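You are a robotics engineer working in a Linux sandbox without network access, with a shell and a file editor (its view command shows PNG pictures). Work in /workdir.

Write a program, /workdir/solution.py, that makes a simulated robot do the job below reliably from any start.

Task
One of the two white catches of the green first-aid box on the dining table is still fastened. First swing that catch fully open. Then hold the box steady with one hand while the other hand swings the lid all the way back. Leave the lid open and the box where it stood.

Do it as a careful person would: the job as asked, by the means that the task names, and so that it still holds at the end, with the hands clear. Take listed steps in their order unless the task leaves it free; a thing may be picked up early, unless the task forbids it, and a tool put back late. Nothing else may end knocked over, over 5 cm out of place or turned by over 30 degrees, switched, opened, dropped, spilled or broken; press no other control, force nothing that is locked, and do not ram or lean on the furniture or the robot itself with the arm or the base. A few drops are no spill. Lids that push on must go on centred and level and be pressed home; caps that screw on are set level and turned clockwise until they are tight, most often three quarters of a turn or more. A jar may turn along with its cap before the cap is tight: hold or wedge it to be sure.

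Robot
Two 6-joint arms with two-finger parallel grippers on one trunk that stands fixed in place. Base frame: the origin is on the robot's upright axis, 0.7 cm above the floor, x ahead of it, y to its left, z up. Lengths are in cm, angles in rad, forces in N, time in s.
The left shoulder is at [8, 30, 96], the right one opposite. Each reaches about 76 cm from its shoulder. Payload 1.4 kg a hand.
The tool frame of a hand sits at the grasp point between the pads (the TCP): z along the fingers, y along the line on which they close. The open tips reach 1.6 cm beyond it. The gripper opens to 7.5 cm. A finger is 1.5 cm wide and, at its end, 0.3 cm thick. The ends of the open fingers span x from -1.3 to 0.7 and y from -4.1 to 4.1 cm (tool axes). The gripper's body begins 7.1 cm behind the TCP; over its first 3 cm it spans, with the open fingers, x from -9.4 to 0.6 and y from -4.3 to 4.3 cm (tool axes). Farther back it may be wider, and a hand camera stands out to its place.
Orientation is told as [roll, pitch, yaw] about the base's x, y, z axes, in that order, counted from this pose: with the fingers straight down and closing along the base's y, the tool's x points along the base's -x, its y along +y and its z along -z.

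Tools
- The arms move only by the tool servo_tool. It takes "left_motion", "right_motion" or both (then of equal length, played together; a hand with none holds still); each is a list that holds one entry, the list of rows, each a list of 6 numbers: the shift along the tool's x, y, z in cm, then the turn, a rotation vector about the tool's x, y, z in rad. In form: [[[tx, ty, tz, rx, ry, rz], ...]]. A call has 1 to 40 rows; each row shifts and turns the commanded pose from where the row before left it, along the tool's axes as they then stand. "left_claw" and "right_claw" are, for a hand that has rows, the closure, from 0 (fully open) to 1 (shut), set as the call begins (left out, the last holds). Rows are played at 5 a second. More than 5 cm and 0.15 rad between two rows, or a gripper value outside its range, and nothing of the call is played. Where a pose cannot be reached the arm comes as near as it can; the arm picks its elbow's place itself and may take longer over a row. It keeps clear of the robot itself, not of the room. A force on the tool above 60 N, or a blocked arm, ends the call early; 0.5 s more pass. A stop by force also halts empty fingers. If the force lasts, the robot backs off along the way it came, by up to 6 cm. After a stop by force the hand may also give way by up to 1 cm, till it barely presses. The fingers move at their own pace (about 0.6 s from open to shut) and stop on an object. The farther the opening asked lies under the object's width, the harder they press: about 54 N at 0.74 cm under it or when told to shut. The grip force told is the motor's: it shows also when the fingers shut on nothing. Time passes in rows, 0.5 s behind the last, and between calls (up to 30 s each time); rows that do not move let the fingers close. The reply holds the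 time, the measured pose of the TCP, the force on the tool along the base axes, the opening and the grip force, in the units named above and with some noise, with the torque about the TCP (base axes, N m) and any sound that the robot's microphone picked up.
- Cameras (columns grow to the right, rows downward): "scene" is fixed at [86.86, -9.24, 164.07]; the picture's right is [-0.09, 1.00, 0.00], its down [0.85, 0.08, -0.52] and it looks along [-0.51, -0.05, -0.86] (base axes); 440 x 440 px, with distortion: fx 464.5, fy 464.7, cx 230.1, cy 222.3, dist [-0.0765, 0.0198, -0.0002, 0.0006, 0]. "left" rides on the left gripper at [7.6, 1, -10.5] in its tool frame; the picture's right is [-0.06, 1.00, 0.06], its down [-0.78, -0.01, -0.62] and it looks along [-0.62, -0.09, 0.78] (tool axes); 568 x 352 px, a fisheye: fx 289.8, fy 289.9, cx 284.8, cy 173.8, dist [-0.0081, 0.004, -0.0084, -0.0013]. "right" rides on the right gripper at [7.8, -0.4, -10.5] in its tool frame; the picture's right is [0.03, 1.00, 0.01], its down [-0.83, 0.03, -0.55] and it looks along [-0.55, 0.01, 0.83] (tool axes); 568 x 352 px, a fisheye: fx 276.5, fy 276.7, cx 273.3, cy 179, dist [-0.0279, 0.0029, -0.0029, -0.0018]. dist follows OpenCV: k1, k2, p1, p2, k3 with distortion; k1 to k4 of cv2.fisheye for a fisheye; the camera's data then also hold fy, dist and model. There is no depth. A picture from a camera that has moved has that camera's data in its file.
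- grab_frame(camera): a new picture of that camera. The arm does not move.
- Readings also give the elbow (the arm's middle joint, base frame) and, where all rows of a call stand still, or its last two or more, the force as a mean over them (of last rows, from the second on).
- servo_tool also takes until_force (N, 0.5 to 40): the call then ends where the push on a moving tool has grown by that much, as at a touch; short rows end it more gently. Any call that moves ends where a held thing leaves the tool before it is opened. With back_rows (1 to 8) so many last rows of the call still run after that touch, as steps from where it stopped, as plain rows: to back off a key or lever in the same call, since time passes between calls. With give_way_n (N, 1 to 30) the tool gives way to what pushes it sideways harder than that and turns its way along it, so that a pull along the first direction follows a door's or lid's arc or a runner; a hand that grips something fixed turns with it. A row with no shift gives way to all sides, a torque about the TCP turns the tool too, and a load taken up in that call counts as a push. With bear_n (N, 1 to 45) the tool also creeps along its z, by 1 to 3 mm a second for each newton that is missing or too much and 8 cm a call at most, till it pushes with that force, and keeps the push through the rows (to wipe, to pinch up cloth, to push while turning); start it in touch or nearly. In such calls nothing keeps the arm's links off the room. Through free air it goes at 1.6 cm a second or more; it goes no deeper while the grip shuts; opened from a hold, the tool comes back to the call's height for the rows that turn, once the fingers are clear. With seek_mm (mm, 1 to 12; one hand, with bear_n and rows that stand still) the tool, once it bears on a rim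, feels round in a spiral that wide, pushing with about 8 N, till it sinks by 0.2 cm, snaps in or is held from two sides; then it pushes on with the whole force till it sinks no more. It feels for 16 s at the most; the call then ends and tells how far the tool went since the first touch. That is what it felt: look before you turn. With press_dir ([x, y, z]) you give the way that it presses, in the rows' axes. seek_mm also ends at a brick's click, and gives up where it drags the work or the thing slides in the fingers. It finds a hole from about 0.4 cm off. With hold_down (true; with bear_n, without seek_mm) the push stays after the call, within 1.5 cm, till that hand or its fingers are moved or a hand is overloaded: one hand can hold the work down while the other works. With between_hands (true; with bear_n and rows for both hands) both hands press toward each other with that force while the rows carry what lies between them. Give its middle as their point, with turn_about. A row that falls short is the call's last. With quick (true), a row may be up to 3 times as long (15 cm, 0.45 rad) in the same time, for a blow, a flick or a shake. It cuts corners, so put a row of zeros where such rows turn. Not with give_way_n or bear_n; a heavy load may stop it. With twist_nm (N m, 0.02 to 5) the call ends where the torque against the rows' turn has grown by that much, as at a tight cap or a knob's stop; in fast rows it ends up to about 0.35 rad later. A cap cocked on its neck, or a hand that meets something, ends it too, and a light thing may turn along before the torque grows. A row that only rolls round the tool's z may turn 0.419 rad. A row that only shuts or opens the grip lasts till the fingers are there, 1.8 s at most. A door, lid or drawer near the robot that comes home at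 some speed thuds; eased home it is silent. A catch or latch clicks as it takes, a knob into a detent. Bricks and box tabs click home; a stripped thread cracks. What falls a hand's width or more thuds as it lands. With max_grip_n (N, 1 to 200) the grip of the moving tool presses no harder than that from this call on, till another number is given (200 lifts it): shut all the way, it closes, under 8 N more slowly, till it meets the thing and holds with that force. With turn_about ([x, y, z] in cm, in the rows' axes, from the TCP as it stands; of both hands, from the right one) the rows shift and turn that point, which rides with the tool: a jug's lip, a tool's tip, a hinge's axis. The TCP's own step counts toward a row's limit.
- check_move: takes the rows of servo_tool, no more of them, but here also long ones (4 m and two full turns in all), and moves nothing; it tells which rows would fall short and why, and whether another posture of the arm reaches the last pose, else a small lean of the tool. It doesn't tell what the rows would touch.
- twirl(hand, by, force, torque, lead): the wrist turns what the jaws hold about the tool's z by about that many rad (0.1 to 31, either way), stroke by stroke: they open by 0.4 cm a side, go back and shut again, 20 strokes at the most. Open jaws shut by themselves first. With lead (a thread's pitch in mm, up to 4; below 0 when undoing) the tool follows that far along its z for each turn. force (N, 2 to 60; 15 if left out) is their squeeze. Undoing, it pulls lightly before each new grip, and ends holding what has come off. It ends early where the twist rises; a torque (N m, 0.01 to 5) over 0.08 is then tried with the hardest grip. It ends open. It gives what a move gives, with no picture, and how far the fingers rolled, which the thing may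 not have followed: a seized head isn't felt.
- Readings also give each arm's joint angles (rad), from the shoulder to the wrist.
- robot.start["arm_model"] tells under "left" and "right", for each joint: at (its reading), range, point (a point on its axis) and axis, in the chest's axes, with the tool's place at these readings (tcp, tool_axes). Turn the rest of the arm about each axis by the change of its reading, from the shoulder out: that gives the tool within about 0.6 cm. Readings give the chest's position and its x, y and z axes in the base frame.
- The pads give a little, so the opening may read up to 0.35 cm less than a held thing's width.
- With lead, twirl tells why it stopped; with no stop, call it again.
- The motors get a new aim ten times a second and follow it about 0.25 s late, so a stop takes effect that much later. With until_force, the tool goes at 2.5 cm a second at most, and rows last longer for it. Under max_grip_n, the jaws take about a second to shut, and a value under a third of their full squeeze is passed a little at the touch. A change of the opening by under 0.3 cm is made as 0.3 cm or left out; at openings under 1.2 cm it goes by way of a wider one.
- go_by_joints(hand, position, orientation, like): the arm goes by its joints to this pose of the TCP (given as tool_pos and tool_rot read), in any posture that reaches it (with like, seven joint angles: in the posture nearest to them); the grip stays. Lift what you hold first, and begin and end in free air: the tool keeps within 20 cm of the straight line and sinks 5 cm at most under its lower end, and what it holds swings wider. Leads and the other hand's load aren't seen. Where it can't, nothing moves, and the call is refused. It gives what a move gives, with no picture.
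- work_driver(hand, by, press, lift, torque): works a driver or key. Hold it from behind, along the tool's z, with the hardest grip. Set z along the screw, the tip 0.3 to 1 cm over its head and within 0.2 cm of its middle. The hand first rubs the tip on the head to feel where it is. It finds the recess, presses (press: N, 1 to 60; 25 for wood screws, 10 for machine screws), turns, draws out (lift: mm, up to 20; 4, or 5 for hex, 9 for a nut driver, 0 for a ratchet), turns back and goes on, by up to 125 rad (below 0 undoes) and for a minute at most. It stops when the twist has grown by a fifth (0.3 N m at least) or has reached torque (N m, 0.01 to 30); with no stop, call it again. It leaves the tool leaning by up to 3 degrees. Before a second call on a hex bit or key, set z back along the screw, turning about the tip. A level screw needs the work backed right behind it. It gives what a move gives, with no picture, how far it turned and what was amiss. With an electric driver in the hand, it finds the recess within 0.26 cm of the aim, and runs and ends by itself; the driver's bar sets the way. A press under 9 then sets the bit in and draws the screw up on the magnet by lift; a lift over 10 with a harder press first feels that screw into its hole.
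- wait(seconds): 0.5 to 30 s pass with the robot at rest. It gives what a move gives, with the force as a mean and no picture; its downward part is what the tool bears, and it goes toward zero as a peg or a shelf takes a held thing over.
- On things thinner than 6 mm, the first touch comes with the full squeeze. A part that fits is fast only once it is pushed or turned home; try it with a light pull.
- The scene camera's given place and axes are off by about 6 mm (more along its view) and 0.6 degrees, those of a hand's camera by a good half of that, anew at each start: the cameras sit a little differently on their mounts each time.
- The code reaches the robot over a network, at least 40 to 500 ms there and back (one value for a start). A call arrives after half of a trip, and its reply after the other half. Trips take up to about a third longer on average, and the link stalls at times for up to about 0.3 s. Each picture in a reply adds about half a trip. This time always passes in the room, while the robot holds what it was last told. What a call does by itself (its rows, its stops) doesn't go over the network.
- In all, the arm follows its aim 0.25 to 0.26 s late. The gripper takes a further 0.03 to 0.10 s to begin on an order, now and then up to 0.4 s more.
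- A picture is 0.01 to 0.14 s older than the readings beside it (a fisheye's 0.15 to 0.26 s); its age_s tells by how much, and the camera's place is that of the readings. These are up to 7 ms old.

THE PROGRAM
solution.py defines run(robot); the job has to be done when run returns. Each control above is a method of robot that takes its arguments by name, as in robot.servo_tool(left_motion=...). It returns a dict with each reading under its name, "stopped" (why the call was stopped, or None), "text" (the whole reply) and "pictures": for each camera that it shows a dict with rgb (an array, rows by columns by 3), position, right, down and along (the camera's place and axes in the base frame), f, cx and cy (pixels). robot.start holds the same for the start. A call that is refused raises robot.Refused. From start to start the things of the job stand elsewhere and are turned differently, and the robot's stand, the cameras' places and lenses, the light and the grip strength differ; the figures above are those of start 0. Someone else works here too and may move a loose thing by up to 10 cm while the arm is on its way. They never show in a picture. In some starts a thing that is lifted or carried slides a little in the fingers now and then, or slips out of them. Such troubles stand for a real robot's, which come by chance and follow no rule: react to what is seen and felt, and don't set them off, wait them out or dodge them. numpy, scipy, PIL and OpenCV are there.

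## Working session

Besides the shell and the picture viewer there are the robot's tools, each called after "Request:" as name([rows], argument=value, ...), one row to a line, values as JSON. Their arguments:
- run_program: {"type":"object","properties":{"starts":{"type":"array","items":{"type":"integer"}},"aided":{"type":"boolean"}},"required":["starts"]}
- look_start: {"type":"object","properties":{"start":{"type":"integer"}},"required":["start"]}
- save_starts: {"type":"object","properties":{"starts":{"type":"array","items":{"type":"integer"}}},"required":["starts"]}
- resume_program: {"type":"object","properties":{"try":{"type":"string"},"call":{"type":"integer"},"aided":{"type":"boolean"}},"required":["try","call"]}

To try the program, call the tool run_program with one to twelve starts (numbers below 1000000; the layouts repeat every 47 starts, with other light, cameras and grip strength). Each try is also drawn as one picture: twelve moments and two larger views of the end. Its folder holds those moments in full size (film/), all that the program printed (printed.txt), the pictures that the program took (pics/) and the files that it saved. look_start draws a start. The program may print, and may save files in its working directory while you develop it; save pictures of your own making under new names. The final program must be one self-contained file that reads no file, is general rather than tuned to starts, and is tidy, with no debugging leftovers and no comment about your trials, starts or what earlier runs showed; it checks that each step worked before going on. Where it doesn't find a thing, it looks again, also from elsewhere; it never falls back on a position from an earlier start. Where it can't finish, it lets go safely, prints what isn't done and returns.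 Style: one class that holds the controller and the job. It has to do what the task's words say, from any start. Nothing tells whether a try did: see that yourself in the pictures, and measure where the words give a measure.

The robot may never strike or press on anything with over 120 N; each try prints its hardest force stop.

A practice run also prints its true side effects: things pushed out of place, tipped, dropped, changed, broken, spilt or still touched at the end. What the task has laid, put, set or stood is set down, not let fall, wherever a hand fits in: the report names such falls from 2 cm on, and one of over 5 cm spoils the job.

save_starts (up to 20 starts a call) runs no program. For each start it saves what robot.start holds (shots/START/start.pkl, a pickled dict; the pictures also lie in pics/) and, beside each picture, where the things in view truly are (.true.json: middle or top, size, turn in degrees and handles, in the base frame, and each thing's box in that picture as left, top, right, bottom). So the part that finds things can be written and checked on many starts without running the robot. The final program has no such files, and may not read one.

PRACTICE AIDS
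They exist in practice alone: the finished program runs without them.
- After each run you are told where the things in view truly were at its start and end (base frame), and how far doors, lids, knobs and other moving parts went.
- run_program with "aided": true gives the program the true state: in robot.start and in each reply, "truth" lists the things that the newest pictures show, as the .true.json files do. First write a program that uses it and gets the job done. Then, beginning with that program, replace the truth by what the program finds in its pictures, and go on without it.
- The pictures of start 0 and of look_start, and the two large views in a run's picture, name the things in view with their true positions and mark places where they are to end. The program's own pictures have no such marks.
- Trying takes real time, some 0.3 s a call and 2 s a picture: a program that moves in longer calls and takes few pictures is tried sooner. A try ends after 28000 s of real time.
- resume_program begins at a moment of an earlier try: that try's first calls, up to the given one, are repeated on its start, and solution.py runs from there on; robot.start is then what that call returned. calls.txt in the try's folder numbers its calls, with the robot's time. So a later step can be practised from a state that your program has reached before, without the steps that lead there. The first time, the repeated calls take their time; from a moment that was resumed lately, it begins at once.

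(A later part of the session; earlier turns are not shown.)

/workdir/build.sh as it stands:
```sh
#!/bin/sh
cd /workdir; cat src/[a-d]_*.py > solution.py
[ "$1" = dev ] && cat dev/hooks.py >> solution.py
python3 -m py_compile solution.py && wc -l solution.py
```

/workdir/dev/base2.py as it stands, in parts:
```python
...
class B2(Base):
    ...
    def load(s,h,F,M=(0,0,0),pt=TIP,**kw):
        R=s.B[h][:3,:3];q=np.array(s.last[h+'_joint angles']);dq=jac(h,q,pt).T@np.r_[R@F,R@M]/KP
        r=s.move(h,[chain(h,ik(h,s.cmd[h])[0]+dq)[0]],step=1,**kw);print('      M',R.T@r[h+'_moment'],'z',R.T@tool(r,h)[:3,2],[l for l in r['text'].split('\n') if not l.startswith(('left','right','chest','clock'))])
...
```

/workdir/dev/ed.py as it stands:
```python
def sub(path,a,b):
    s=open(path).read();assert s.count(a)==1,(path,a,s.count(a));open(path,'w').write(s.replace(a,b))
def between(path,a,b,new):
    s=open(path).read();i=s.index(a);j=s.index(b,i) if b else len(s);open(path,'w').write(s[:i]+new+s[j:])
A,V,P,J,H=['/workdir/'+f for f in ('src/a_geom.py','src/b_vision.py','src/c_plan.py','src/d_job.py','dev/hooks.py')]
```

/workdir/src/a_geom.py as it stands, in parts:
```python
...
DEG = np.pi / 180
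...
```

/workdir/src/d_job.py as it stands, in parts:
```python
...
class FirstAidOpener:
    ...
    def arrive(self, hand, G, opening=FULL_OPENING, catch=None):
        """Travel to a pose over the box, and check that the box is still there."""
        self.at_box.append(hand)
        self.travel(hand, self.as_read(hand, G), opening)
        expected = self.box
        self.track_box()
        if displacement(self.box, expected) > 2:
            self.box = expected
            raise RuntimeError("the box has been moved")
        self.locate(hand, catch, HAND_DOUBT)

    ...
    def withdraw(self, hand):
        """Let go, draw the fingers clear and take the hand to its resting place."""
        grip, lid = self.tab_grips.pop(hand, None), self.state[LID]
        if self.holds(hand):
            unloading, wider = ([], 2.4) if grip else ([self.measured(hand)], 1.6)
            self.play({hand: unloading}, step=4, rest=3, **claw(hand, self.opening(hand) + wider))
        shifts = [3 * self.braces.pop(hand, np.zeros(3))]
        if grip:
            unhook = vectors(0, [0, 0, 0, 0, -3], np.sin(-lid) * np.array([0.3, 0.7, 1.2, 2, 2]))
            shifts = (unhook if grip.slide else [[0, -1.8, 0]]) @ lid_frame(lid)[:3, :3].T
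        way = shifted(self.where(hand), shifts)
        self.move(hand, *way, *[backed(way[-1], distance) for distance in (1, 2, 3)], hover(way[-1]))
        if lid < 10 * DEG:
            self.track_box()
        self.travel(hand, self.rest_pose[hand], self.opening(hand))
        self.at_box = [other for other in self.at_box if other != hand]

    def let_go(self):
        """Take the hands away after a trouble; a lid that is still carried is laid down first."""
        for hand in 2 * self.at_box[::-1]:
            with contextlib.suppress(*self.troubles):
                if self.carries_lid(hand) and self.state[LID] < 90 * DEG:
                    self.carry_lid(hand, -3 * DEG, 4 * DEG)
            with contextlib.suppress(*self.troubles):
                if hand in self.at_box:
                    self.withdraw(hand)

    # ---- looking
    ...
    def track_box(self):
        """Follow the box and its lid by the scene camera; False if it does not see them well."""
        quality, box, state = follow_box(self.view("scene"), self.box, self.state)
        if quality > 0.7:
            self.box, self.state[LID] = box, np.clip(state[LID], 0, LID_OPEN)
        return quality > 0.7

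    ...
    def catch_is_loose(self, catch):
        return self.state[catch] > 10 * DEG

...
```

Request:
run_program(starts=[0,3,7,11,20,22], aided=true)

```text
start 0: the program ran to its end; ended at 337 s after 158 calls; force stops 0; side effects: none; picture: runs/035_start0/film.png
truly, at the start (base frame, cm): first-aid box left catch middle [39.4, -18.5, 81.8], turned to 0.0 degrees (shut 0.0, open 90.0); first-aid box middle [50.0, -12.9, 77.8], turned -21.0 degrees; first-aid box lid middle [50.0, -13.0, 82.0], turned to -0.0 degrees (shut 0.0, open 100.0); first-aid box right catch middle [53.4, -26.7, 79.0], turned to 90.0 degrees (shut 0.0, open 90.0); saline bottle middle [42.8, -14.5, 77.6], turned -21.0 degrees; saline bottle middle [39.7, -13.3, 77.6], turned -21.0 degrees; bandage roll middle [47.4, -7.3, 77.2]; bandage roll middle [43.1, -5.6, 77.2]; plaster pack middle [56.7, -12.2, 75.9], turned -18.0 degrees; right charger bay spring contact middle [43.3, 61.0, 83.5], slid to -0.0 (shut 0.0, open 0.3); battery charger middle [42.8, 64.6, 82.8], turned -48.0 degrees; draughts piece middle [78.4, -29.6, 75.9], turned 125.0 degrees; draughts piece middle [79.0, -24.4, 75.9], turned 125.0 degrees; apple middle [76.7, 9.7, 78.9], turned 137.0 degrees
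truly, at the end (base frame, cm): first-aid box left catch middle [35.9, -16.1, 79.0], turned to 90.0 degrees (shut 0.0, open 90.0); first-aid box middle [48.5, -9.7, 77.8], turned -28.0 degrees; first-aid box lid middle [53.6, -0.3, 90.1], turned to 99.4 degrees (shut 0.0, open 100.0); first-aid box right catch middle [50.0, -23.7, 79.0], turned to 90.0 degrees (shut 0.0, open 90.0); saline bottle flap middle [44.0, -12.0, 80.7], turned to -0.0 degrees (shut 0.0, open 130.0); saline bottle flap middle [41.1, -10.5, 80.7], turned to -0.0 degrees (shut 0.0, open 130.0); saline bottle flap middle [38.2, -8.9, 80.7], turned to -0.0 degrees (shut 0.0, open 130.0); saline bottle middle [44.1, -11.8, 77.6], turned -28.0 degrees; saline bottle middle [41.2, -10.3, 77.6], turned -28.0 degrees; gauze pack middle [51.8, -16.3, 75.3], turned -30.0 degrees; saline bottle middle [38.3, -8.7, 77.6], turned -28.0 degrees; plaster pack middle [55.2, -9.9, 75.9], turned -25.0 degrees; bandage roll middle [46.7, -3.7, 77.2]; bandage roll middle [42.7, -1.5, 77.2]
truly, parts that move: first-aid box left catch turns from 0 (shut) to 90 (open) degrees: 0 at the start, 0 to 90 on the way, 90 at the end; first-aid box lid turns from 0 (shut) to 100 (open) degrees: -0 at the start, -0 to 99.4 on the way, 99.4 at the end; first-aid box right catch turns from 0 (shut) to 90 (open) degrees: 90 at the start, 90 to 90 on the way, 90 at the end; right charger bay spring contact slides from 0 (shut) to 3 (open) mm: -0 at the start, -0 to -0 on the way, -0 at the end; saline bottle flap turns from 0 (shut) to 130 (open) degrees: -0 at the start, -0 to -0 on the way, -0 at the end; saline bottle flap turns from 0 (shut) to 130 (open) degrees: -0 at the start, -0 to -0 on the way, -0 at the end; saline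 bottle flap turns from 0 (shut) to 130 (open) degrees: -0 at the start, -0 to -0 on the way, -0 at the end; saline bottle flap turns from 0 (shut) to 130 (open) degrees: -0 at the start, -0 to -0 on the way, -0 at the end
FAKE 5.7
Letting go to look again: the box has been moved.
FAKE 3.5
Letting go to look again: the box has been moved.
Done: the catch and the lid are open.
END ang [90.0, 90.0, 99.4] box [-2.5  2.5  0. ] -7 0 maxd 3.5 {'take_tab': 3}

start 3: the program ran to its end; ended at 589 s after 170 calls; force stops 0; side effects: saline bottle tipped; saline bottle tipped; first aid was pushed out of place; first aid was dropped, not set down; picture: runs/035_start3/film.png
truly, at the start (base frame, cm): first-aid box left catch middle [40.4, 12.8, 82.5], turned to 0.0 degrees (shut 0.0, open 90.0); first-aid box middle [45.8, 2.1, 78.6], turned -112.0 degrees; first-aid box lid middle [45.7, 2.1, 82.8], turned to -0.0 degrees (shut 0.0, open 100.0); plaster pack middle [46.3, -4.6, 76.7], turned -109.0 degrees; apple middle [67.0, 37.5, 79.6], turned 175.0 degrees; gauze pack middle [39.5, -1.9, 76.1], turned -114.0 degrees; first-aid box right catch middle [32.0, -1.1, 79.8], turned to 90.0 degrees (shut 0.0, open 90.0); fruit bowl middle [71.4, 37.1, 78.7], turned 175.0 degrees; apple middle [73.3, 33.1, 79.6], turned -125.0 degrees; lemon middle [73.9, 40.7, 79.2], turned -65.0 degrees
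truly, at the end (base frame, cm): first-aid box left catch middle [28.8, -35.8, 4.8], turned to 90.0 degrees (shut 0.0, open 90.0); first-aid box middle [28.0, -21.7, 3.6], turned 38.0 degrees; first-aid box lid middle [23.4, -15.8, 16.0], turned to 78.6 degrees (shut 0.0, open 100.0); apple middle [67.0, 37.5, 79.6], turned 175.0 degrees; fruit bowl middle [71.4, 37.1, 78.7], turned 175.0 degrees; apple middle [73.3, 33.1, 79.6], turned -125.0 degrees; lemon middle [73.9, 40.7, 79.2], turned -65.0 degrees
truly, parts that move: first-aid box left catch turns from 0 (shut) to 90 (open) degrees: 0 at the start, 0 to 90 on the way, 90 at the end; first-aid box lid turns from 0 (shut) to 100 (open) degrees: -0 at the start, -0 to 88.3 on the way, 78.6 at the end; first-aid box right catch turns from 0 (shut) to 90 (open) degrees: 90 at the start, 90 to 90 on the way, 90 at the end; saline bottle flap turns from 0 (shut) to 130 (open) degrees: -0 at the start, -0 to -0 on the way, -0 at the end; saline bottle flap turns from 0 (shut) to 130 (open) degrees: -0 at the start, -0 to -0 on the way, -0 at the end; saline bottle flap turns from 0 (shut) to 130 (open) degrees: -0 at the start, -0 to -0 on the way, -0 at the end; saline bottle flap turns from 0 (shut) to 130 (open) degrees: -0 at the start, -0 to -0 on the way, -0 at the end; saline bottle flap turns from 0 (shut) to 130 (open) degrees: -0 at the start, -0 to -0 on the way, -0 at the end
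FAKE 9.6
Letting go to look again: the box has been moved.
FAKE 3.1
Letting go to look again: the box has been moved.
trk- 119 heard: thud, thud
Letting go to look again: the first-aid box is not to be seen.
Letting go to look again: the first-aid box is not to be seen.
Letting go to look again: the first-aid box is not to be seen.
Letting go to look again: the first-aid box is not to be seen.
Letting go to look again: the first-aid box is not to be seen.
Not done: the lid is not all the way back.
END ang [90.0, 90.0, 78.6] box [ 28.7  -7.7 -75. ] -30 0 maxd 80.7 {'take_tab': 2}

start 7: the program ran to its end; ended at 403 s after 164 calls; force stops 0; side effects: none; picture: runs/035_start7/film.png
truly, at the start (base frame, cm): first-aid box left catch middle [59.1, 5.6, 83.1], turned to 0.0 degrees (shut 0.0, open 90.0); first-aid box middle [47.6, 2.2, 79.2], turned 148.0 degrees; first-aid box lid middle [47.7, 2.3, 83.4], turned to -0.0 degrees (shut 0.0, open 100.0); first-aid box right catch middle [46.9, 16.4, 80.4], turned to 90.0 degrees (shut 0.0, open 90.0); plaster pack middle [40.9, 2.8, 77.3], turned 151.0 degrees; bandage roll middle [49.1, -3.8, 78.6]; apple middle [76.3, 21.9, 80.2], turned 144.0 degrees; right charger bay spring contact middle [50.5, 67.1, 84.9], slid to -0.0 (shut 0.0, open 0.3); draughts piece middle [79.0, -26.4, 77.3], turned 142.0 degrees; draughts piece middle [80.0, -31.5, 77.3], turned 142.0 degrees; apple middle [80.8, 28.1, 80.2], turned 84.0 degrees; battery charger middle [50.3, 70.7, 84.2], turned -51.0 degrees; fruit bowl middle [80.3, 23.7, 79.3], turned 84.0 degrees
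truly, at the end (base frame, cm): first-aid box left catch middle [60.2, 6.2, 80.4], turned to 90.0 degrees (shut 0.0, open 90.0); first-aid box middle [47.0, 1.3, 79.2], turned 145.0 degrees; first-aid box lid middle [40.8, -7.5, 91.4], turned to 100.0 degrees (shut 0.0, open 100.0); first-aid box right catch middle [47.1, 15.4, 80.4], turned to 90.0 degrees (shut 0.0, open 90.0); right charger bay spring contact middle [50.5, 67.1, 84.9], slid to -0.0 (shut 0.0, open 0.3); gauze pack middle [44.6, 8.3, 76.7], turned 143.0 degrees; battery charger middle [50.3, 70.7, 84.2], turned -51.0 degrees; bandage roll middle [51.9, -7.5, 78.6]; bandage roll middle [48.1, -4.9, 78.6]; plaster pack middle [40.3, 2.3, 77.3], turned 148.0 degrees; saline bottle flap middle [51.8, 3.0, 81.7], turned to -0.0 degrees (shut 0.0, open 130.0); saline bottle middle [51.7, 2.9, 78.8], turned 145.0 degrees; saline bottle flap middle [54.5, 1.1, 81.7], turned to -0.0 degrees (shut 0.0, open 130.0)
truly, parts that move: first-aid box left catch turns from 0 (shut) to 90 (open) degrees: 0 at the start, 0 to 90 on the way, 90 at the end; first-aid box lid turns from 0 (shut) to 100 (open) degrees: -0 at the start, -0 to 100 on the way, 100 at the end; first-aid box right catch turns from 0 (shut) to 90 (open) degrees: 90 at the start, 90 to 90 on the way, 90 at the end; right charger bay spring contact slides from 0 (shut) to 3 (open) mm: -0 at the start, -0 to -0 on the way, -0 at the end; corn flake dispenser knob turns from 0 (shut) to 360 (open) degrees: -0 at the start, -0 to -0 on the way, -0 at the end; saline bottle flap turns from 0 (shut) to 130 (open) degrees: -0 at the start, -0 to -0 on the way, -0 at the end; saline bottle flap turns from 0 (shut) to 130 (open) degrees: -0 at the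 start, -0 to -0 on the way, -0 at the end; saline bottle flap turns from 0 (shut) to 130 (open) degrees: -0 at the start, -0 to -0 on the way, -0 at the end
FAKE 4.7
Letting go to look again: the box has been moved.
FAKE 4.8
Letting go to look again: the box has been moved.
Done: the catch and the lid are open.
END ang [90.0, 90.0, 100.0] box [0.  1.1 0. ] -3 0 maxd 1.1 {'take_tab': 3}

start 11: the program ran to its end; ended at 401 s after 194 calls; force stops 0; side effects: first aid was pushed out of place; first aid hangs over the edge; picture: runs/035_start11/film.png
truly, at the start (base frame, cm): first-aid box left catch middle [42.8, -5.9, 82.9], turned to 0.0 degrees (shut 0.0, open 90.0); first-aid box middle [54.0, -1.7, 79.0], turned -27.0 degrees; first-aid box lid middle [54.0, -1.7, 83.2], turned to -0.0 degrees (shut 0.0, open 100.0); first-aid box right catch middle [55.8, -15.7, 80.1], turned to 90.0 degrees (shut 0.0, open 90.0); right charger bay spring contact middle [47.2, 61.0, 84.7], slid to -0.0 (shut 0.0, open 0.3); battery charger middle [46.9, 64.7, 84.0], turned -50.0 degrees; apple middle [74.6, 20.3, 80.0], turned 131.0 degrees; draughts piece middle [76.1, -30.3, 77.1], turned 131.0 degrees; draughts piece middle [76.1, -25.1, 77.1], turned 131.0 degrees; apple middle [76.1, 12.8, 80.0], turned -169.0 degrees; fruit bowl middle [77.5, 17.0, 79.1], turned 131.0 degrees; draughts piece middle [81.3, -30.3, 77.1], turned 131.0 degrees; draughts piece middle [81.4, -25.1, 77.1], turned 131.0 degrees; draughts piece middle [81.3, -35.5, 77.1], turned 131.0 degrees; lemon middle [81.8, 17.9, 79.6], turned -109.0 degrees
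truly, at the end (base frame, cm): first-aid box left catch middle [31.2, -2.4, 80.1], turned to 90.0 degrees (shut 0.0, open 90.0); first-aid box middle [43.9, 3.9, 79.0], turned -29.0 degrees; first-aid box lid middle [49.2, 13.2, 91.2], turned to 99.9 degrees (shut 0.0, open 100.0); bandage roll middle [38.1, 12.1, 78.4]; first-aid box right catch middle [45.2, -10.2, 80.1], turned to 90.0 degrees (shut 0.0, open 90.0); bandage roll middle [42.1, 9.9, 78.4]; saline bottle flap middle [33.6, 4.8, 81.5], turned to -0.0 degrees (shut 0.0, open 130.0); saline bottle middle [33.7, 4.9, 78.6], turned -28.0 degrees; saline bottle flap middle [36.5, 3.2, 81.5], turned to -0.0 degrees (shut 0.0, open 130.0); saline bottle middle [36.5, 3.3, 78.6], turned -28.0 degrees; saline bottle flap middle [39.4, 1.6, 81.5], turned to -0.0 degrees (shut 0.0, open 130.0); saline bottle middle [39.4, 1.7, 78.6], turned -28.0 degrees; gauze pack middle [47.1, -2.9, 76.4], turned -31.0 degrees; plaster pack middle [50.6, 3.5, 77.2], turned -26.0 degrees
truly, parts that move: first-aid box left catch turns from 0 (shut) to 90 (open) degrees: 0 at the start, 0 to 90 on the way, 90 at the end; first-aid box lid turns from 0 (shut) to 100 (open) degrees: -0 at the start, -0 to 100 on the way, 99.9 at the end; first-aid box right catch turns from 0 (shut) to 90 (open) degrees: 90 at the start, 90 to 90 on the way, 90 at the end; right charger bay spring contact slides from 0 (shut) to 3 (open) mm: -0 at the start, -0 to -0 on the way, -0 at the end; saline bottle flap turns from 0 (shut) to 130 (open) degrees: -0 at the start, -0 to -0 on the way, -0 at the end; saline bottle flap turns from 0 (shut) to 130 (open) degrees: -0 at the start, -0 to -0 on the way, -0 at the end; saline bottle flap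 turns from 0 (shut) to 130 (open) degrees: -0 at the start, -0 to -0 on the way, -0 at the end; saline bottle flap turns from 0 (shut) to 130 (open) degrees: -0 at the start, -0 to -0 on the way, -0 at the end
FAKE 3.9
Letting go to look again: the box has been moved.
FAKE 7.9
Letting go to look again: the box has been moved.
130 left hand out of reach, approached as far as the arm can: row 38 (row 38: the arm would meet the robot's body; short by 0.3 cm and
Done: the catch and the lid are open.
END ang [90.0, 90.0, 99.9] box [-11.5   0.3   0. ] -2 0 maxd 11.5 {'take_tab': 3}

start 20: the program ran to its end; ended at 298 s after 152 calls; force stops 0; side effects: first aid was pushed out of place; picture: runs/035_start20/film.png
truly, at the start (base frame, cm): first-aid box left catch middle [59.0, -8.0, 82.1], turned to 0.0 degrees (shut 0.0, open 90.0); first-aid box middle [53.3, 2.5, 78.1], turned 71.0 degrees; first-aid box lid middle [53.3, 2.4, 82.4], turned to -0.0 degrees (shut 0.0, open 100.0); plaster pack middle [52.4, 9.1, 76.3], turned 74.0 degrees; bandage roll middle [46.1, -4.6, 77.5]; bandage roll middle [47.6, -0.3, 77.5]; first-aid box right catch middle [66.9, 6.1, 79.3], turned to 90.0 degrees (shut 0.0, open 90.0); apple middle [76.4, 27.7, 79.2], turned -168.0 degrees; fruit bowl middle [80.7, 28.6, 78.2], turned -168.0 degrees; lemon middle [82.0, 32.8, 78.8], turned -48.0 degrees
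truly, at the end (base frame, cm): first-aid box left catch middle [58.2, -14.8, 79.3], turned to 90.0 degrees (shut 0.0, open 90.0); first-aid box middle [49.6, -3.6, 78.1], turned 72.0 degrees; first-aid box lid middle [39.3, -0.3, 90.4], turned to 99.9 degrees (shut 0.0, open 100.0); saline bottle flap middle [50.6, -14.0, 80.7], turned to -0.0 degrees (shut 0.0, open 130.0); bandage roll middle [42.6, -10.9, 77.5]; saline bottle middle [50.4, -13.9, 77.8], turned 72.0 degrees; saline bottle flap middle [51.6, -10.8, 80.7], turned to -0.0 degrees (shut 0.0, open 130.0); saline bottle middle [51.5, -10.8, 77.8], turned 72.0 degrees; bandage roll middle [44.0, -6.5, 77.5]; saline bottle flap middle [52.6, -7.7, 80.7], turned to -0.0 degrees (shut 0.0, open 130.0); saline bottle middle [52.5, -7.6, 77.8], turned 72.0 degrees; plaster pack middle [48.6, 3.0, 76.3], turned 75.0 degrees
truly, parts that move: first-aid box left catch turns from 0 (shut) to 90 (open) degrees: 0 at the start, 0 to 90 on the way, 90 at the end; first-aid box lid turns from 0 (shut) to 100 (open) degrees: -0 at the start, -0 to 99.9 on the way, 99.9 at the end; first-aid box right catch turns from 0 (shut) to 90 (open) degrees: 90 at the start, 90 to 90 on the way, 90 at the end; saline bottle flap turns from 0 (shut) to 130 (open) degrees: -0 at the start, -0 to -0 on the way, -0 at the end; saline bottle flap turns from 0 (shut) to 130 (open) degrees: -0 at the start, -0 to -0 on the way, -0 at the end; saline bottle flap turns from 0 (shut) to 130 (open) degrees: -0 at the start, -0 to -0 on the way, -0 at the end; saline bottle flap turns from 0 (shut) to 130 (open) degrees: -0 at the start, -0 to -0 on the way, -0 at the end; saline bottle flap turns from 0 (shut) to 130 (open) degrees: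 -0 at the start, -0 to -0 on the way, -0 at the end
FAKE 5.1
Letting go to look again: the box has been moved.
FAKE 3.2
Letting go to look again: the box has been moved.
Done: the catch and the lid are open.
END ang [90.0, 90.0, 99.9] box [-7.   1.5  0. ] 1 0 maxd 7.2 {'take_tab': 3}

start 22: the program ran to its end; ended at 352 s after 153 calls; force stops 0; side effects: first aid was pushed out of place; picture: runs/035_start22/film.png
truly, at the start (base frame, cm): first-aid box left catch middle [60.8, 17.2, 81.9], turned to 0.0 degrees (shut 0.0, open 90.0); first-aid box middle [52.9, 8.2, 77.9], turned -180.0 degrees; first-aid box lid middle [52.9, 8.3, 82.1], turned to -0.0 degrees (shut 0.0, open 100.0); first-aid box right catch middle [44.8, 19.8, 79.1], turned to 90.0 degrees (shut 0.0, open 90.0); plaster pack middle [46.9, 5.2, 76.0], turned -177.0 degrees; apple middle [78.8, 26.9, 79.0], turned 166.0 degrees; apple middle [80.6, 34.3, 79.0], turned 106.0 degrees; fruit bowl middle [81.8, 30.0, 78.0], turned 106.0 degrees
truly, at the end (base frame, cm): first-aid box left catch middle [54.7, 20.6, 79.1], turned to 90.0 degrees (shut 0.0, open 90.0); first-aid box middle [45.3, 10.1, 77.9], turned 173.0 degrees; first-aid box lid middle [43.9, -0.6, 90.2], turned to 100.0 degrees (shut 0.0, open 100.0); first-aid box right catch middle [38.9, 22.6, 79.1], turned to 90.0 degrees (shut 0.0, open 90.0); gauze pack middle [39.9, 15.1, 75.4], turned 171.0 degrees; saline bottle flap middle [48.7, 13.9, 80.3], turned to -0.0 degrees (shut 0.0, open 130.0); saline bottle middle [48.7, 13.7, 77.5], turned 173.0 degrees; saline bottle flap middle [52.0, 13.4, 80.3], turned to -0.0 degrees (shut 0.0, open 130.0); saline bottle middle [52.0,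 13.3, 77.5], turned 173.0 degrees; saline bottle flap middle [55.3, 13.0, 80.3], turned to -0.0 degrees (shut 0.0, open 130.0); plaster pack middle [39.0, 7.8, 76.0], turned 176.0 degrees; saline bottle middle [55.3, 12.9, 77.5], turned 173.0 degrees; bandage roll middle [49.2, 5.1, 77.3]; bandage roll middle [53.7, 4.5, 77.3]
truly, parts that move: first-aid box left catch turns from 0 (shut) to 90 (open) degrees: 0 at the start, 0 to 90 on the way, 90 at the end; first-aid box lid turns from 0 (shut) to 100 (open) degrees: -0 at the start, -0 to 100 on the way, 100 at the end; first-aid box right catch turns from 0 (shut) to 90 (open) degrees: 90 at the start, 90 to 90 on the way, 90 at the end; corn flake dispenser knob turns from 0 (shut) to 360 (open) degrees: -0 at the start, -0 to -0 on the way, -0 at the end; saline bottle flap turns from 0 (shut) to 130 (open) degrees: -0 at the start, -0 to -0 on the way, -0 at the end; saline bottle flap turns from 0 (shut) to 130 (open) degrees: -0 at the start, -0 to -0 on the way, -0 at the end; saline bottle flap turns from 0 (shut) to 130 (open) degrees: -0 at the start, -0 to -0 on the way, -0 at the end; saline bottle flap turns from 0 (shut) to 130 (open) degrees: -0 at the start, -0 to -0 on the way, -0 at the end
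FAKE 9.8
Letting go to look again: the box has been moved.
FAKE 7.0
Letting go to look again: the box has been moved.
Done: the catch and the lid are open.
END ang [90.0, 90.0, 100.0] box [ 7.6 -2.   0. ] -7 0 maxd 8.1 {'take_tab': 3}
```

```bash
cd /workdir && cat dev/L; grep -n "FAKE\|SURVEY\|^[a-z!]\|PLAN" runs/035_start3/log.txt | cut -c1-200 | head -60
```

```text
#!/bin/bash
# usage: L run from to   (call numbers)
awk -v a=${2:-0} -v b=${3:-999} '/^Traceback/{exit} {if ($1 ~ /^[0-9]+$/) n=$1; if ((n>=a && n<=b) || $1=="PLAN") print}' /workdir/runs/$1/log.txt | sed -E 's/ +/ /g; s/\[ /[/g; s/ \]/]/g; s/ang \[90.0, 90.0, /lid[/; s/, 90.0, -?0.0\]/]/; s/; the commanded pose.*//; s/\[90. 90. 0.\]//; s/\[0. 90. 0.\]//; s/box \[-?0. -?0. -?0.\] 0 0//'
1:survey
2:   SURVEY [ 0. -0.] 0.0 [ 0. 90.  0.] ang [0.0, 90.0, -0.0] box [-0.  0.  0.] 0 0
3:FAKE 9.572935195432638 3.703268820254412
4:PLAN pry right z [-0.34 -0.26 -0.9 ] y [ 0.   -0.96  0.28] x [ 0.94 -0.09 -0.33]
7:let_go
8:withdraw right
12:survey
13:   SURVEY [-7.64  5.76] -0.9 [ 0. 90.  0.] ang [0.0, 90.0, -0.0] box [-0.  0.  0.] 0 0
14:PLAN pry left z [ 0.47 -0.12 -0.87] y [-0.2   0.95 -0.24] x [-0.86 -0.29 -0.43]
18:pry_catch left
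42:lower_catch left
58:withdraw left
62:survey
63:   SURVEY [-7.64  5.76] -1.0 [90. 90.  0.] ang [90.0, 90.0, -0.0] box [-0.  0.  0.] 0 0
64:FAKE 3.075579534829613 4.779048235741231
65:open_lid
66:PLAN lid left slide 0.6 spot [ 0.   -8.89  5.79] z [ 0.27  0.74 -0.62] x [ 0.94 -0.34  0.  ] spin [100.   0.   0.] tip [ 0.79 -6.72  8.75] hold [12.   -6.    5.87] z [-0.68  0.17 -0.71] crack 16
67:take_tab left
70:!! take_tab the box has been moved
71:!! open_lid the box has been moved
72:let_go
73:withdraw left
77:survey
78:   SURVEY [-10.58   4.87] -8.7 [90. 90.  0.] ang [90.0, 90.0, -0.0] box [-0.  0.  0.] 0 0
79:open_lid
80:PLAN lid left slide 0.6 spot [ 0.   -8.82  5.79] z [ 0.14  0.78 -0.62] x [ 0.98 -0.17  0.  ] spin [100.   0.   0.] tip [ 0.4  -6.55  8.75] hold [12.   -6.    5.87] z [-0.69 -0.   -0.72] crack 17
81:take_tab left
92:brace_box right
104:carry_lid left 0.38364725903648766 0.10471975511965978
113:pinch_wall right
128:carry_lid left 1.5533430342749532 0.061086523819801536
141:withdraw left
144:put_back right
148:withdraw right
152:survey
159:!! survey the first-aid box is not to be seen
160:let_go
161:survey
168:!! survey the first-aid box is not to be seen
169:let_go
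170:survey
177:!! survey the first-aid box is not to be seen
178:let_go
179:survey
186:!! survey the first-aid box is not to be seen
187:let_go
188:survey
195:!! survey the first-aid box is not to be seen
196:let_go
```

View /workdir/runs/035_start3/film.png

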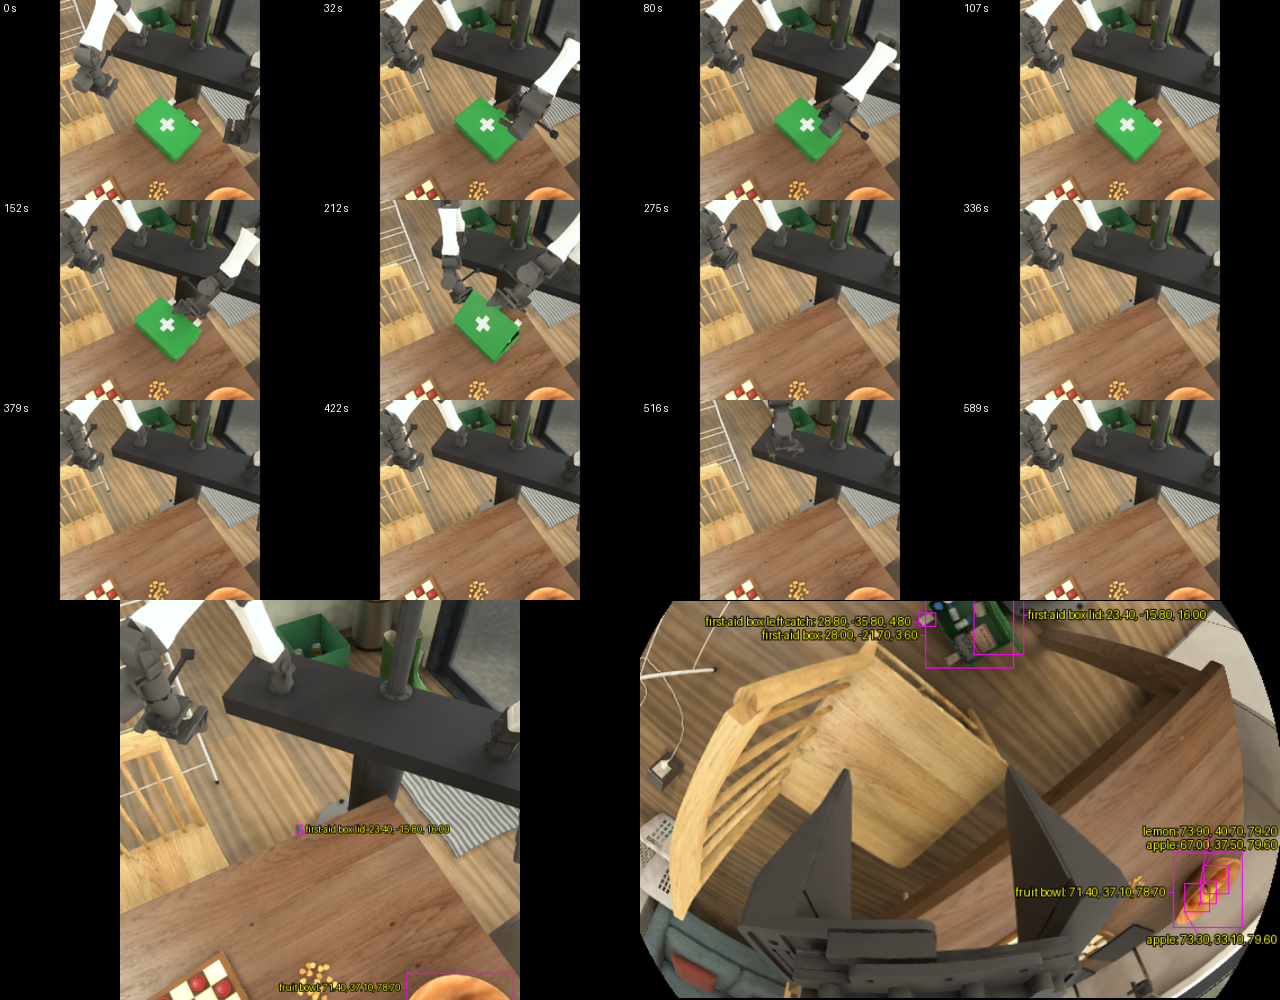

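```bash
cd /workdir && cat > /tmp/e.py <<'E'
exec(open('/workdir/dev/ed.py').read())
sub(J,'''        if lid < 10 * DEG:
            self.track_box()
''','')
sub(J,'''        self.withdraw(hand)
        return self.catch_is_loose(catch)''','''        self.track_box()
        self.withdraw(hand)
        return self.catch_is_loose(catch)''')
E
python3 /tmp/e.py; for s in 0 7 11 20 22; do echo == $s; grep  "FAKE\|SURVEY\|^[a-z!]\|PLAN" runs/035_start$s/log.txt | cut -c1-170 | tail -n 15; done
```

```text
== 0
withdraw left
survey
   SURVEY [ 0.04 -0.6 ] -3.5 [89.8 90.  89.3] ang [90.0, 90.0, 89.2] box [-2.3  2.4  0. ] -7 0
open_lid
PLAN lid right slide 0.6 spot [ 0.   -8.82  5.79] z [-0.14  0.78 -0.62] x [-0.98 -0.17 -0.  ] spin [120.   0.   0.] tip [-0.4  -6.55  8.75] hold [-12.    -6.     5.87] z 
take_tab right
brace_box left
carry_lid right 1.559928706320816 0.10471975511965978
pinch_wall left
carry_lid right 1.7802358370342162 0.061086523819801536
withdraw right
put_back left
withdraw left
survey
   SURVEY [-0.11 -0.57] -3.9 [89.8 90.  99.6] ang [90.0, 90.0, 99.4] box [-2.5  2.5  0. ] -7 0
== 7
withdraw left
survey
   SURVEY [0.31 1.05] 0.7 [90.  90.  87.9] ang [90.0, 90.0, 87.3] box [0.2 0.8 0. ] -3 0
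open_lid
PLAN lid right slide 0.0 spot [  0.   -10.07   7.7 ] z [ 0.   -0.64 -0.77] x [-0.    0.77 -0.64] spin [50.  0.  0.] tip [  0.   -10.63   6.88] hold [12.   -6.    5.87] z 
take_tab right
brace_box left
carry_lid right 1.5323901562124729 0.10471975511965978
pinch_wall left
carry_lid right 1.7802358370342162 0.061086523819801536
withdraw right
put_back left
withdraw left
survey
   SURVEY [0.17 1.35] 0.4 [ 90.  90. 100.] ang [90.0, 90.0, 100.0] box [0.  1.1 0. ] -3 0
== 11
withdraw left
survey
   SURVEY [ 4.99 -1.75] 10.0 [90.  90.  90.4] ang [90.0, 90.0, 89.9] box [-6.2 -0.8  0. ] 10 0
open_lid
PLAN lid right slide 0.5 spot [ 0.   -8.75  6.04] z [ 0.    0.79 -0.62] x [-1. -0. -0.] spin [120.   0.   0.] tip [-0.   -6.44  8.99] hold [-12.    -6.     5.87] z [ 0.65
take_tab right
brace_box left
carry_lid right 1.5803785121315888 0.10471975511965978
pinch_wall left
carry_lid right 1.7802358370342162 0.061086523819801536
withdraw right
put_back left
withdraw left
survey
   SURVEY [-0.29 -0.62] -1.9 [ 90.  90. 100.] ang [90.0, 90.0, 99.9] box [-11.5   0.3   0. ] -2 0
== 20
withdraw left
survey
   SURVEY [ 0.14 -0.67] -0.4 [90.  90.  90.9] ang [90.0, 90.0, 90.7] box [-7.1  1.4  0. ] 1 0
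open_lid
PLAN lid right slide 1.3 spot [ 0.  -9.3  5.8] z [ 0.87  0.   -0.5 ] x [-0.  1. -0.] spin [100.   0.   0.] tip [ 1.87 -9.3   9.05] hold [12.    0.    5.81] z [-0.69 -0.34
take_tab right
brace_box left
carry_lid right 1.5884023428956573 0.10471975511965978
pinch_wall left
carry_lid right 1.7802358370342162 0.061086523819801536
withdraw right
put_back left
withdraw left
survey
   SURVEY [ 0.2  -0.65] -0.3 [ 90.  90. 100.] ang [90.0, 90.0, 99.9] box [-7.   1.5  0. ] 1 0
== 22
withdraw right
survey
   SURVEY [-0.48  0.71] 1.9 [89.1 90.  88.8] ang [90.0, 90.0, 88.9] box [ 7.7 -2.4  0. ] -6 0
open_lid
PLAN lid right slide 0.0 spot [  0.   -10.07   7.7 ] z [-0.14 -0.64 -0.76] x [-0.    0.77 -0.64] spin [48.  0.  0.] tip [ -0.16 -10.7    6.79] hold [12.   -6.    5.92] z 
take_tab right
brace_box left
carry_lid right 1.548171385802823 0.10471975511965978
pinch_wall left
carry_lid right 1.7802358370342162 0.061086523819801536
withdraw right
put_back left
withdraw left
survey
   SURVEY [-0.67  1.13] 0.2 [ 89.1  90.  100. ] ang [90.0, 90.0, 100.0] box [ 7.6 -2.   0. ] -7 0
```

```bash
cd /workdir && sed -i "s/^FAULT=.*/FAULT='ms'/" dev/hooks.py && ./build.sh dev
```

```text
1407 solution.py
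```

Request:
run_program(starts=[3,7,11,22], aided=true)

```text
start 3: the program ran to its end; ended at 366 s after 154 calls; force stops 0; side effects: none; picture: runs/036_start3/film.png
truly, at the start (base frame, cm): first-aid box left catch middle [40.4, 12.8, 82.5], turned to 0.0 degrees (shut 0.0, open 90.0); first-aid box middle [45.8, 2.1, 78.6], turned -112.0 degrees; first-aid box lid middle [45.7, 2.1, 82.8], turned to -0.0 degrees (shut 0.0, open 100.0); plaster pack middle [46.3, -4.6, 76.7], turned -109.0 degrees; apple middle [67.0, 37.5, 79.6], turned 175.0 degrees; gauze pack middle [39.5, -1.9, 76.1], turned -114.0 degrees; first-aid box right catch middle [32.0, -1.1, 79.8], turned to 90.0 degrees (shut 0.0, open 90.0); fruit bowl middle [71.4, 37.1, 78.7], turned 175.0 degrees; apple middle [73.3, 33.1, 79.6], turned -125.0 degrees; lemon middle [73.9, 40.7, 79.2], turned -65.0 degrees
truly, at the end (base frame, cm): first-aid box left catch middle [38.2, 13.6, 79.8], turned to 90.0 degrees (shut 0.0, open 90.0); first-aid box middle [46.0, 1.9, 78.6], turned -112.0 degrees; first-aid box lid middle [56.0, -2.2, 90.8], turned to 99.9 degrees (shut 0.0, open 100.0); saline bottle flap middle [45.8, 12.2, 81.4], turned to -0.0 degrees (shut 0.0, open 130.0); saline bottle middle [45.9, 12.2, 78.3], turned -112.0 degrees; saline bottle flap middle [44.5, 9.2, 81.4], turned to -0.0 degrees (shut 0.0, open 130.0); apple middle [67.0, 37.5, 79.6], turned 175.0 degrees; saline bottle middle [44.7, 9.1, 78.3], turned -112.0 degrees; saline bottle flap middle [43.3, 6.1, 81.4], turned to -0.0 degrees (shut 0.0, open 130.0); saline bottle middle [43.4, 6.0, 78.3], turned -112.0 degrees; bandage roll middle [53.5, 8.6, 78.0]; plaster pack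 middle [46.6, -4.8, 76.7], turned -109.0 degrees; first-aid box right catch middle [32.2, -1.2, 79.8], turned to 90.0 degrees (shut 0.0, open 90.0); fruit bowl middle [71.4, 37.1, 78.7], turned 175.0 degrees; gauze pack middle [39.8, -2.1, 76.1], turned -114.0 degrees; apple middle [73.3, 33.1, 79.6], turned -125.0 degrees
truly, parts that move: first-aid box left catch turns from 0 (shut) to 90 (open) degrees: 0 at the start, 0 to 90 on the way, 90 at the end; first-aid box lid turns from 0 (shut) to 100 (open) degrees: -0 at the start, -0 to 99.9 on the way, 99.9 at the end; first-aid box right catch turns from 0 (shut) to 90 (open) degrees: 90 at the start, 90 to 90 on the way, 90 at the end; saline bottle flap turns from 0 (shut) to 130 (open) degrees: -0 at the start, -0 to -0 on the way, -0 at the end; saline bottle flap turns from 0 (shut) to 130 (open) degrees: -0 at the start, -0 to -0 on the way, -0 at the end; saline bottle flap turns from 0 (shut) to 130 (open) degrees: -0 at the start, -0 to -0 on the way, -0 at the end; saline bottle flap turns from 0 (shut) to 130 (open) degrees: -0 at the start, -0 to -0 on the way, -0 at the end; saline bottle flap turns from 0 (shut) to 130 (open) degrees: -0 at the start, -0 to -0 on the way, -0 at the end
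FAKE 9.6
Letting go to look again: the box has been moved.
FAKE 5.0
Letting go to look again: the box has been moved.
Letting go to look again: the lid has slipped off the fingers.
96 heard: thud
Done: the catch and the lid are open.
END ang [90.0, 90.0, 99.9] box [0.1 0.3 0. ] 0 0 maxd 0.4 {'take_tab': 3}

start 7: the program ran to its end; ended at 420 s after 166 calls; force stops 0; side effects: none; picture: runs/036_start7/film.png
truly, at the start (base frame, cm): first-aid box left catch middle [59.1, 5.6, 83.1], turned to 0.0 degrees (shut 0.0, open 90.0); first-aid box middle [47.6, 2.2, 79.2], turned 148.0 degrees; first-aid box lid middle [47.7, 2.3, 83.4], turned to -0.0 degrees (shut 0.0, open 100.0); first-aid box right catch middle [46.9, 16.4, 80.4], turned to 90.0 degrees (shut 0.0, open 90.0); plaster pack middle [40.9, 2.8, 77.3], turned 151.0 degrees; bandage roll middle [49.1, -3.8, 78.6]; apple middle [76.3, 21.9, 80.2], turned 144.0 degrees; right charger bay spring contact middle [50.5, 67.1, 84.9], slid to -0.0 (shut 0.0, open 0.3); draughts piece middle [79.0, -26.4, 77.3], turned 142.0 degrees; draughts piece middle [80.0, -31.5, 77.3], turned 142.0 degrees; apple middle [80.8, 28.1, 80.2], turned 84.0 degrees; battery charger middle [50.3, 70.7, 84.2], turned -51.0 degrees; fruit bowl middle [80.3, 23.7, 79.3], turned 84.0 degrees
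truly, at the end (base frame, cm): first-aid box left catch middle [60.1, 7.1, 80.4], turned to 90.0 degrees (shut 0.0, open 90.0); first-aid box middle [46.5, 3.2, 79.2], turned 140.0 degrees; first-aid box lid middle [39.7, -5.0, 91.4], turned to 100.0 degrees (shut 0.0, open 100.0); first-aid box right catch middle [47.8, 17.3, 80.4], turned to 90.0 degrees (shut 0.0, open 90.0); gauze pack middle [44.4, 10.6, 76.7], turned 139.0 degrees; battery charger middle [50.3, 70.7, 84.2], turned -51.0 degrees; plaster pack middle [39.9, 4.9, 77.3], turned 143.0 degrees; bandage roll middle [50.7, -5.9, 78.6]; saline bottle flap middle [51.4, 4.6, 81.7], turned to -0.0 degrees (shut 0.0, open 130.0); bandage roll middle [47.1, -3.0, 78.6]; saline bottle middle [51.3, 4.5, 78.8], turned 140.0 degrees; saline bottle flap middle [54.0, 2.5, 81.7], turned to -0.0 degrees (shut 0.0, open 130.0); saline bottle middle [53.9, 2.3, 78.8], turned 140.0 degrees
truly, parts that move: first-aid box left catch turns from 0 (shut) to 90 (open) degrees: 0 at the start, 0 to 90 on the way, 90 at the end; first-aid box lid turns from 0 (shut) to 100 (open) degrees: -0 at the start, -0 to 100 on the way, 100 at the end; first-aid box right catch turns from 0 (shut) to 90 (open) degrees: 90 at the start, 90 to 90 on the way, 90 at the end; right charger bay spring contact slides from 0 (shut) to 3 (open) mm: -0 at the start, -0 to -0 on the way, -0 at the end; corn flake dispenser knob turns from 0 (shut) to 360 (open) degrees: -0 at the start, -0 to -0 on the way, -0 at the end; saline bottle flap turns from 0 (shut) to 130 (open) degrees: -0 at the start, -0 to -0 on the way, -0 at the end; saline bottle flap turns from 0 (shut) to 130 (open) degrees: -0 at the start, -0 to -0 on the way, -0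 at the end; saline bottle flap turns from 0 (shut) to 130 (open) degrees: -0 at the start, -0 to -0 on the way, -0 at the end
FAKE 4.7
Letting go to look again: the box has been moved.
FAKE 7.0
Letting go to look again: the box has been moved.
Letting go to look again: the lid has slipped off the fingers.
105 heard: thud
Done: the catch and the lid are open.
END ang [90.0, 90.0, 100.0] box [ 1.5 -0.3  0. ] -8 0 maxd 2.0 {'take_tab': 3}

start 11: the program ran to its end; ended at 378 s after 175 calls; force stops 0; side effects: none; picture: runs/036_start11/film.png
truly, at the start (base frame, cm): first-aid box left catch middle [42.8, -5.9, 82.9], turned to 0.0 degrees (shut 0.0, open 90.0); first-aid box middle [54.0, -1.7, 79.0], turned -27.0 degrees; first-aid box lid middle [54.0, -1.7, 83.2], turned to -0.0 degrees (shut 0.0, open 100.0); first-aid box right catch middle [55.8, -15.7, 80.1], turned to 90.0 degrees (shut 0.0, open 90.0); right charger bay spring contact middle [47.2, 61.0, 84.7], slid to -0.0 (shut 0.0, open 0.3); battery charger middle [46.9, 64.7, 84.0], turned -50.0 degrees; apple middle [74.6, 20.3, 80.0], turned 131.0 degrees; draughts piece middle [76.1, -30.3, 77.1], turned 131.0 degrees; draughts piece middle [76.1, -25.1, 77.1], turned 131.0 degrees; apple middle [76.1, 12.8, 80.0], turned -169.0 degrees; fruit bowl middle [77.5, 17.0, 79.1], turned 131.0 degrees; draughts piece middle [81.3, -30.3, 77.1], turned 131.0 degrees; draughts piece middle [81.4, -25.1, 77.1], turned 131.0 degrees; draughts piece middle [81.3, -35.5, 77.1], turned 131.0 degrees; lemon middle [81.8, 17.9, 79.6], turned -109.0 degrees
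truly, at the end (base frame, cm): first-aid box left catch middle [41.0, -7.7, 80.1], turned to 90.0 degrees (shut 0.0, open 90.0); first-aid box middle [53.6, -1.2, 79.0], turned -28.0 degrees; first-aid box lid middle [58.6, 8.3, 91.2], turned to 100.0 degrees (shut 0.0, open 100.0); first-aid box right catch middle [55.1, -15.2, 80.1], turned to 90.0 degrees (shut 0.0, open 90.0); bandage roll middle [47.6, 6.9, 78.4]; saline bottle flap middle [49.0, -3.5, 81.5], turned to -0.0 degrees (shut 0.0, open 130.0); saline bottle flap middle [46.1, -1.9, 81.5], turned to -0.0 degrees (shut 0.0, open 130.0); saline bottle flap middle [43.2, -0.4, 81.5], turned to -0.0 degrees (shut 0.0, open 130.0); saline bottle middle [49.1, -3.3, 78.6], turned -28.0 degrees; saline bottle middle [46.2, -1.8, 78.6], turned -28.0 degrees; bandage roll middle [51.7, 4.8, 78.4]; gauze pack middle [56.8, -7.8, 76.4], turned -30.0 degrees; saline bottle middle [43.3, -0.2, 78.6], turned -28.0 degrees
truly, parts that move: first-aid box left catch turns from 0 (shut) to 90 (open) degrees: 0 at the start, 0 to 90 on the way, 90 at the end; first-aid box lid turns from 0 (shut) to 100 (open) degrees: -0 at the start, -0 to 100 on the way, 100 at the end; first-aid box right catch turns from 0 (shut) to 90 (open) degrees: 90 at the start, 90 to 90 on the way, 90 at the end; right charger bay spring contact slides from 0 (shut) to 3 (open) mm: -0 at the start, -0 to -0 on the way, -0 at the end; saline bottle flap turns from 0 (shut) to 130 (open) degrees: -0 at the start, -0 to -0 on the way, -0 at the end; saline bottle flap turns from 0 (shut) to 130 (open) degrees: -0 at the start, -0 to -0 on the way, -0 at the end; saline bottle flap turns from 0 (shut) to 130 (open) degrees: -0 at the start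, -0 to -0 on the way, -0 at the end; saline bottle flap turns from 0 (shut) to 130 (open) degrees: -0 at the start, -0 to -0 on the way, -0 at the end
FAKE 3.9
Letting go to look again: the box has been moved.
FAKE 8.4
Letting go to look again: the box has been moved.
Letting go to look again: the lid has slipped off the fingers.
103 heard: thud
Done: the catch and the lid are open.
END ang [90.0, 90.0, 100.0] box [-0.6  0.3  0. ] -1 0 maxd 0.6 {'take_tab': 3}

start 22: the program ran to its end; ended at 374 s after 158 calls; force stops 0; side effects: none; picture: runs/036_start22/film.png
truly, at the start (base frame, cm): first-aid box left catch middle [60.8, 17.2, 81.9], turned to 0.0 degrees (shut 0.0, open 90.0); first-aid box middle [52.9, 8.2, 77.9], turned -180.0 degrees; first-aid box lid middle [52.9, 8.3, 82.1], turned to -0.0 degrees (shut 0.0, open 100.0); first-aid box right catch middle [44.8, 19.8, 79.1], turned to 90.0 degrees (shut 0.0, open 90.0); plaster pack middle [46.9, 5.2, 76.0], turned -177.0 degrees; apple middle [78.8, 26.9, 79.0], turned 166.0 degrees; apple middle [80.6, 34.3, 79.0], turned 106.0 degrees; fruit bowl middle [81.8, 30.0, 78.0], turned 106.0 degrees
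truly, at the end (base frame, cm): first-aid box left catch middle [60.5, 19.0, 79.1], turned to 90.0 degrees (shut 0.0, open 90.0); first-aid box middle [52.7, 7.2, 77.9], turned -179.0 degrees; first-aid box lid middle [52.8, -3.5, 90.2], turned to 100.0 degrees (shut 0.0, open 100.0); first-aid box right catch middle [44.5, 18.8, 79.1], turned to 90.0 degrees (shut 0.0, open 90.0); gauze pack middle [46.6, 11.5, 75.4], turned 179.0 degrees; saline bottle flap middle [55.5, 11.4, 80.3], turned to -0.0 degrees (shut 0.0, open 130.0); saline bottle middle [55.5, 11.3, 77.5], turned -179.0 degrees; saline bottle flap middle [58.8, 11.5, 80.3], turned to -0.0 degrees (shut 0.0, open 130.0); battery charger middle [41.2, 75.3, 82.9], turned -43.0 degrees; saline bottle middle [58.8, 11.3, 77.5], turned -179.0 degrees; saline bottle flap middle [62.1, 11.5, 80.3], turned to -0.0 degrees (shut 0.0, open 130.0); plaster pack middle [46.7, 4.2, 76.0], turned -176.0 degrees; saline bottle middle [62.1, 11.4, 77.5], turned -179.0 degrees
truly, parts that move: first-aid box left catch turns from 0 (shut) to 90 (open) degrees: 0 at the start, 0 to 90 on the way, 90 at the end; first-aid box lid turns from 0 (shut) to 100 (open) degrees: -0 at the start, -0 to 100 on the way, 100 at the end; first-aid box right catch turns from 0 (shut) to 90 (open) degrees: 90 at the start, 90 to 90 on the way, 90 at the end; corn flake dispenser knob turns from 0 (shut) to 360 (open) degrees: -0 at the start, -0 to -0 on the way, -0 at the end; saline bottle flap turns from 0 (shut) to 130 (open) degrees: -0 at the start, -0 to -0 on the way, -0 at the end; saline bottle flap turns from 0 (shut) to 130 (open) degrees: -0 at the start, -0 to -0 on the way, -0 at the end; saline bottle flap turns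 from 0 (shut) to 130 (open) degrees: -0 at the start, -0 to -0 on the way, -0 at the end; saline bottle flap turns from 0 (shut) to 130 (open) degrees: -0 at the start, -0 to -0 on the way, -0 at the end
FAKE 9.8
Letting go to look again: the box has been moved.
FAKE 7.8
Letting go to look again: the box has been moved.
Letting go to look again: the lid has slipped off the fingers.
100 heard: thud
Done: the catch and the lid are open.
END ang [90.0, 90.0, 100.0] box [0.2 1.  0. ] 1 0 maxd 1.3 {'take_tab': 3}
```

```bash
cd /workdir && sed -i "s/^FAULT=.*/FAULT=''/" dev/hooks.py && ./build.sh && awk 'length>120{print FILENAME":"FNR": "length": "$0}' src/*.py; python3 - <<'E'
import ast,re,glob,json,collections
s=open('solution.py').read();t=ast.parse(s)
names=[]
for n in ast.walk(t):
    if isinstance(n,ast.FunctionDef): names.append(n.name)
for n in t.body:
    if isinstance(n,ast.Assign):
        names+= [x.id for tg in n.targets for x in ast.walk(tg) if isinstance(x,ast.Name)]
print([n for n in names if len(re.findall(r'\b'+n+r'\b',s))<2])
for f in ast.walk(t):
    if isinstance(f,ast.FunctionDef):
        st={x.id for x in ast.walk(f) if isinstance(x,ast.Name) and isinstance(x.ctx,ast.Store)}|{a.arg for a in f.args.args}
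        ld={x.id for x in ast.walk(f) if isinstance(x,ast.Name) and isinstance(x.ctx,ast.Load)}
        u=st-ld-{'_','self'}
        if u: print(f.name,u)
c=collections.Counter()
for f in glob.glob('shots/*/pics/*scene*.true.json'):
    d=json.load(open(f)); d=d if isinstance(d,list) else d.get('things',d)
    for x in d:
        if x['name']=='first-aid box': c[str(x.get('size'))]+=1
print(c)
E
```

```text
1294 solution.py
src/b_vision.py:18: 122:     return [picture["cx"], picture["cy"]] + (spread / radius)[..., None] * points[..., :2] * [picture["f"], picture["fy"]]
src/b_vision.py:76: 123: SCENE_DOUBT, HAND_DOUBT, NEAR_DOUBT = (2, 2, 2, 0.01, 0.01, 0.1), (2, 2, 2, 0.1, 0.1, 0.1), (1, 1, 0.4, 0.012, 0.012, 0.03)
src/c_plan.py:90: 121:             + penalty((balls[..., 2] - ARM_RADII)[..., GRIPPER_BALLS:].min(-1), CLUTTER_HEIGHT + 3, CLUTTER_HEIGHT + 0.3)
['__init__']
Counter({'[25.0, 17.0, 7.0]': 40})
```

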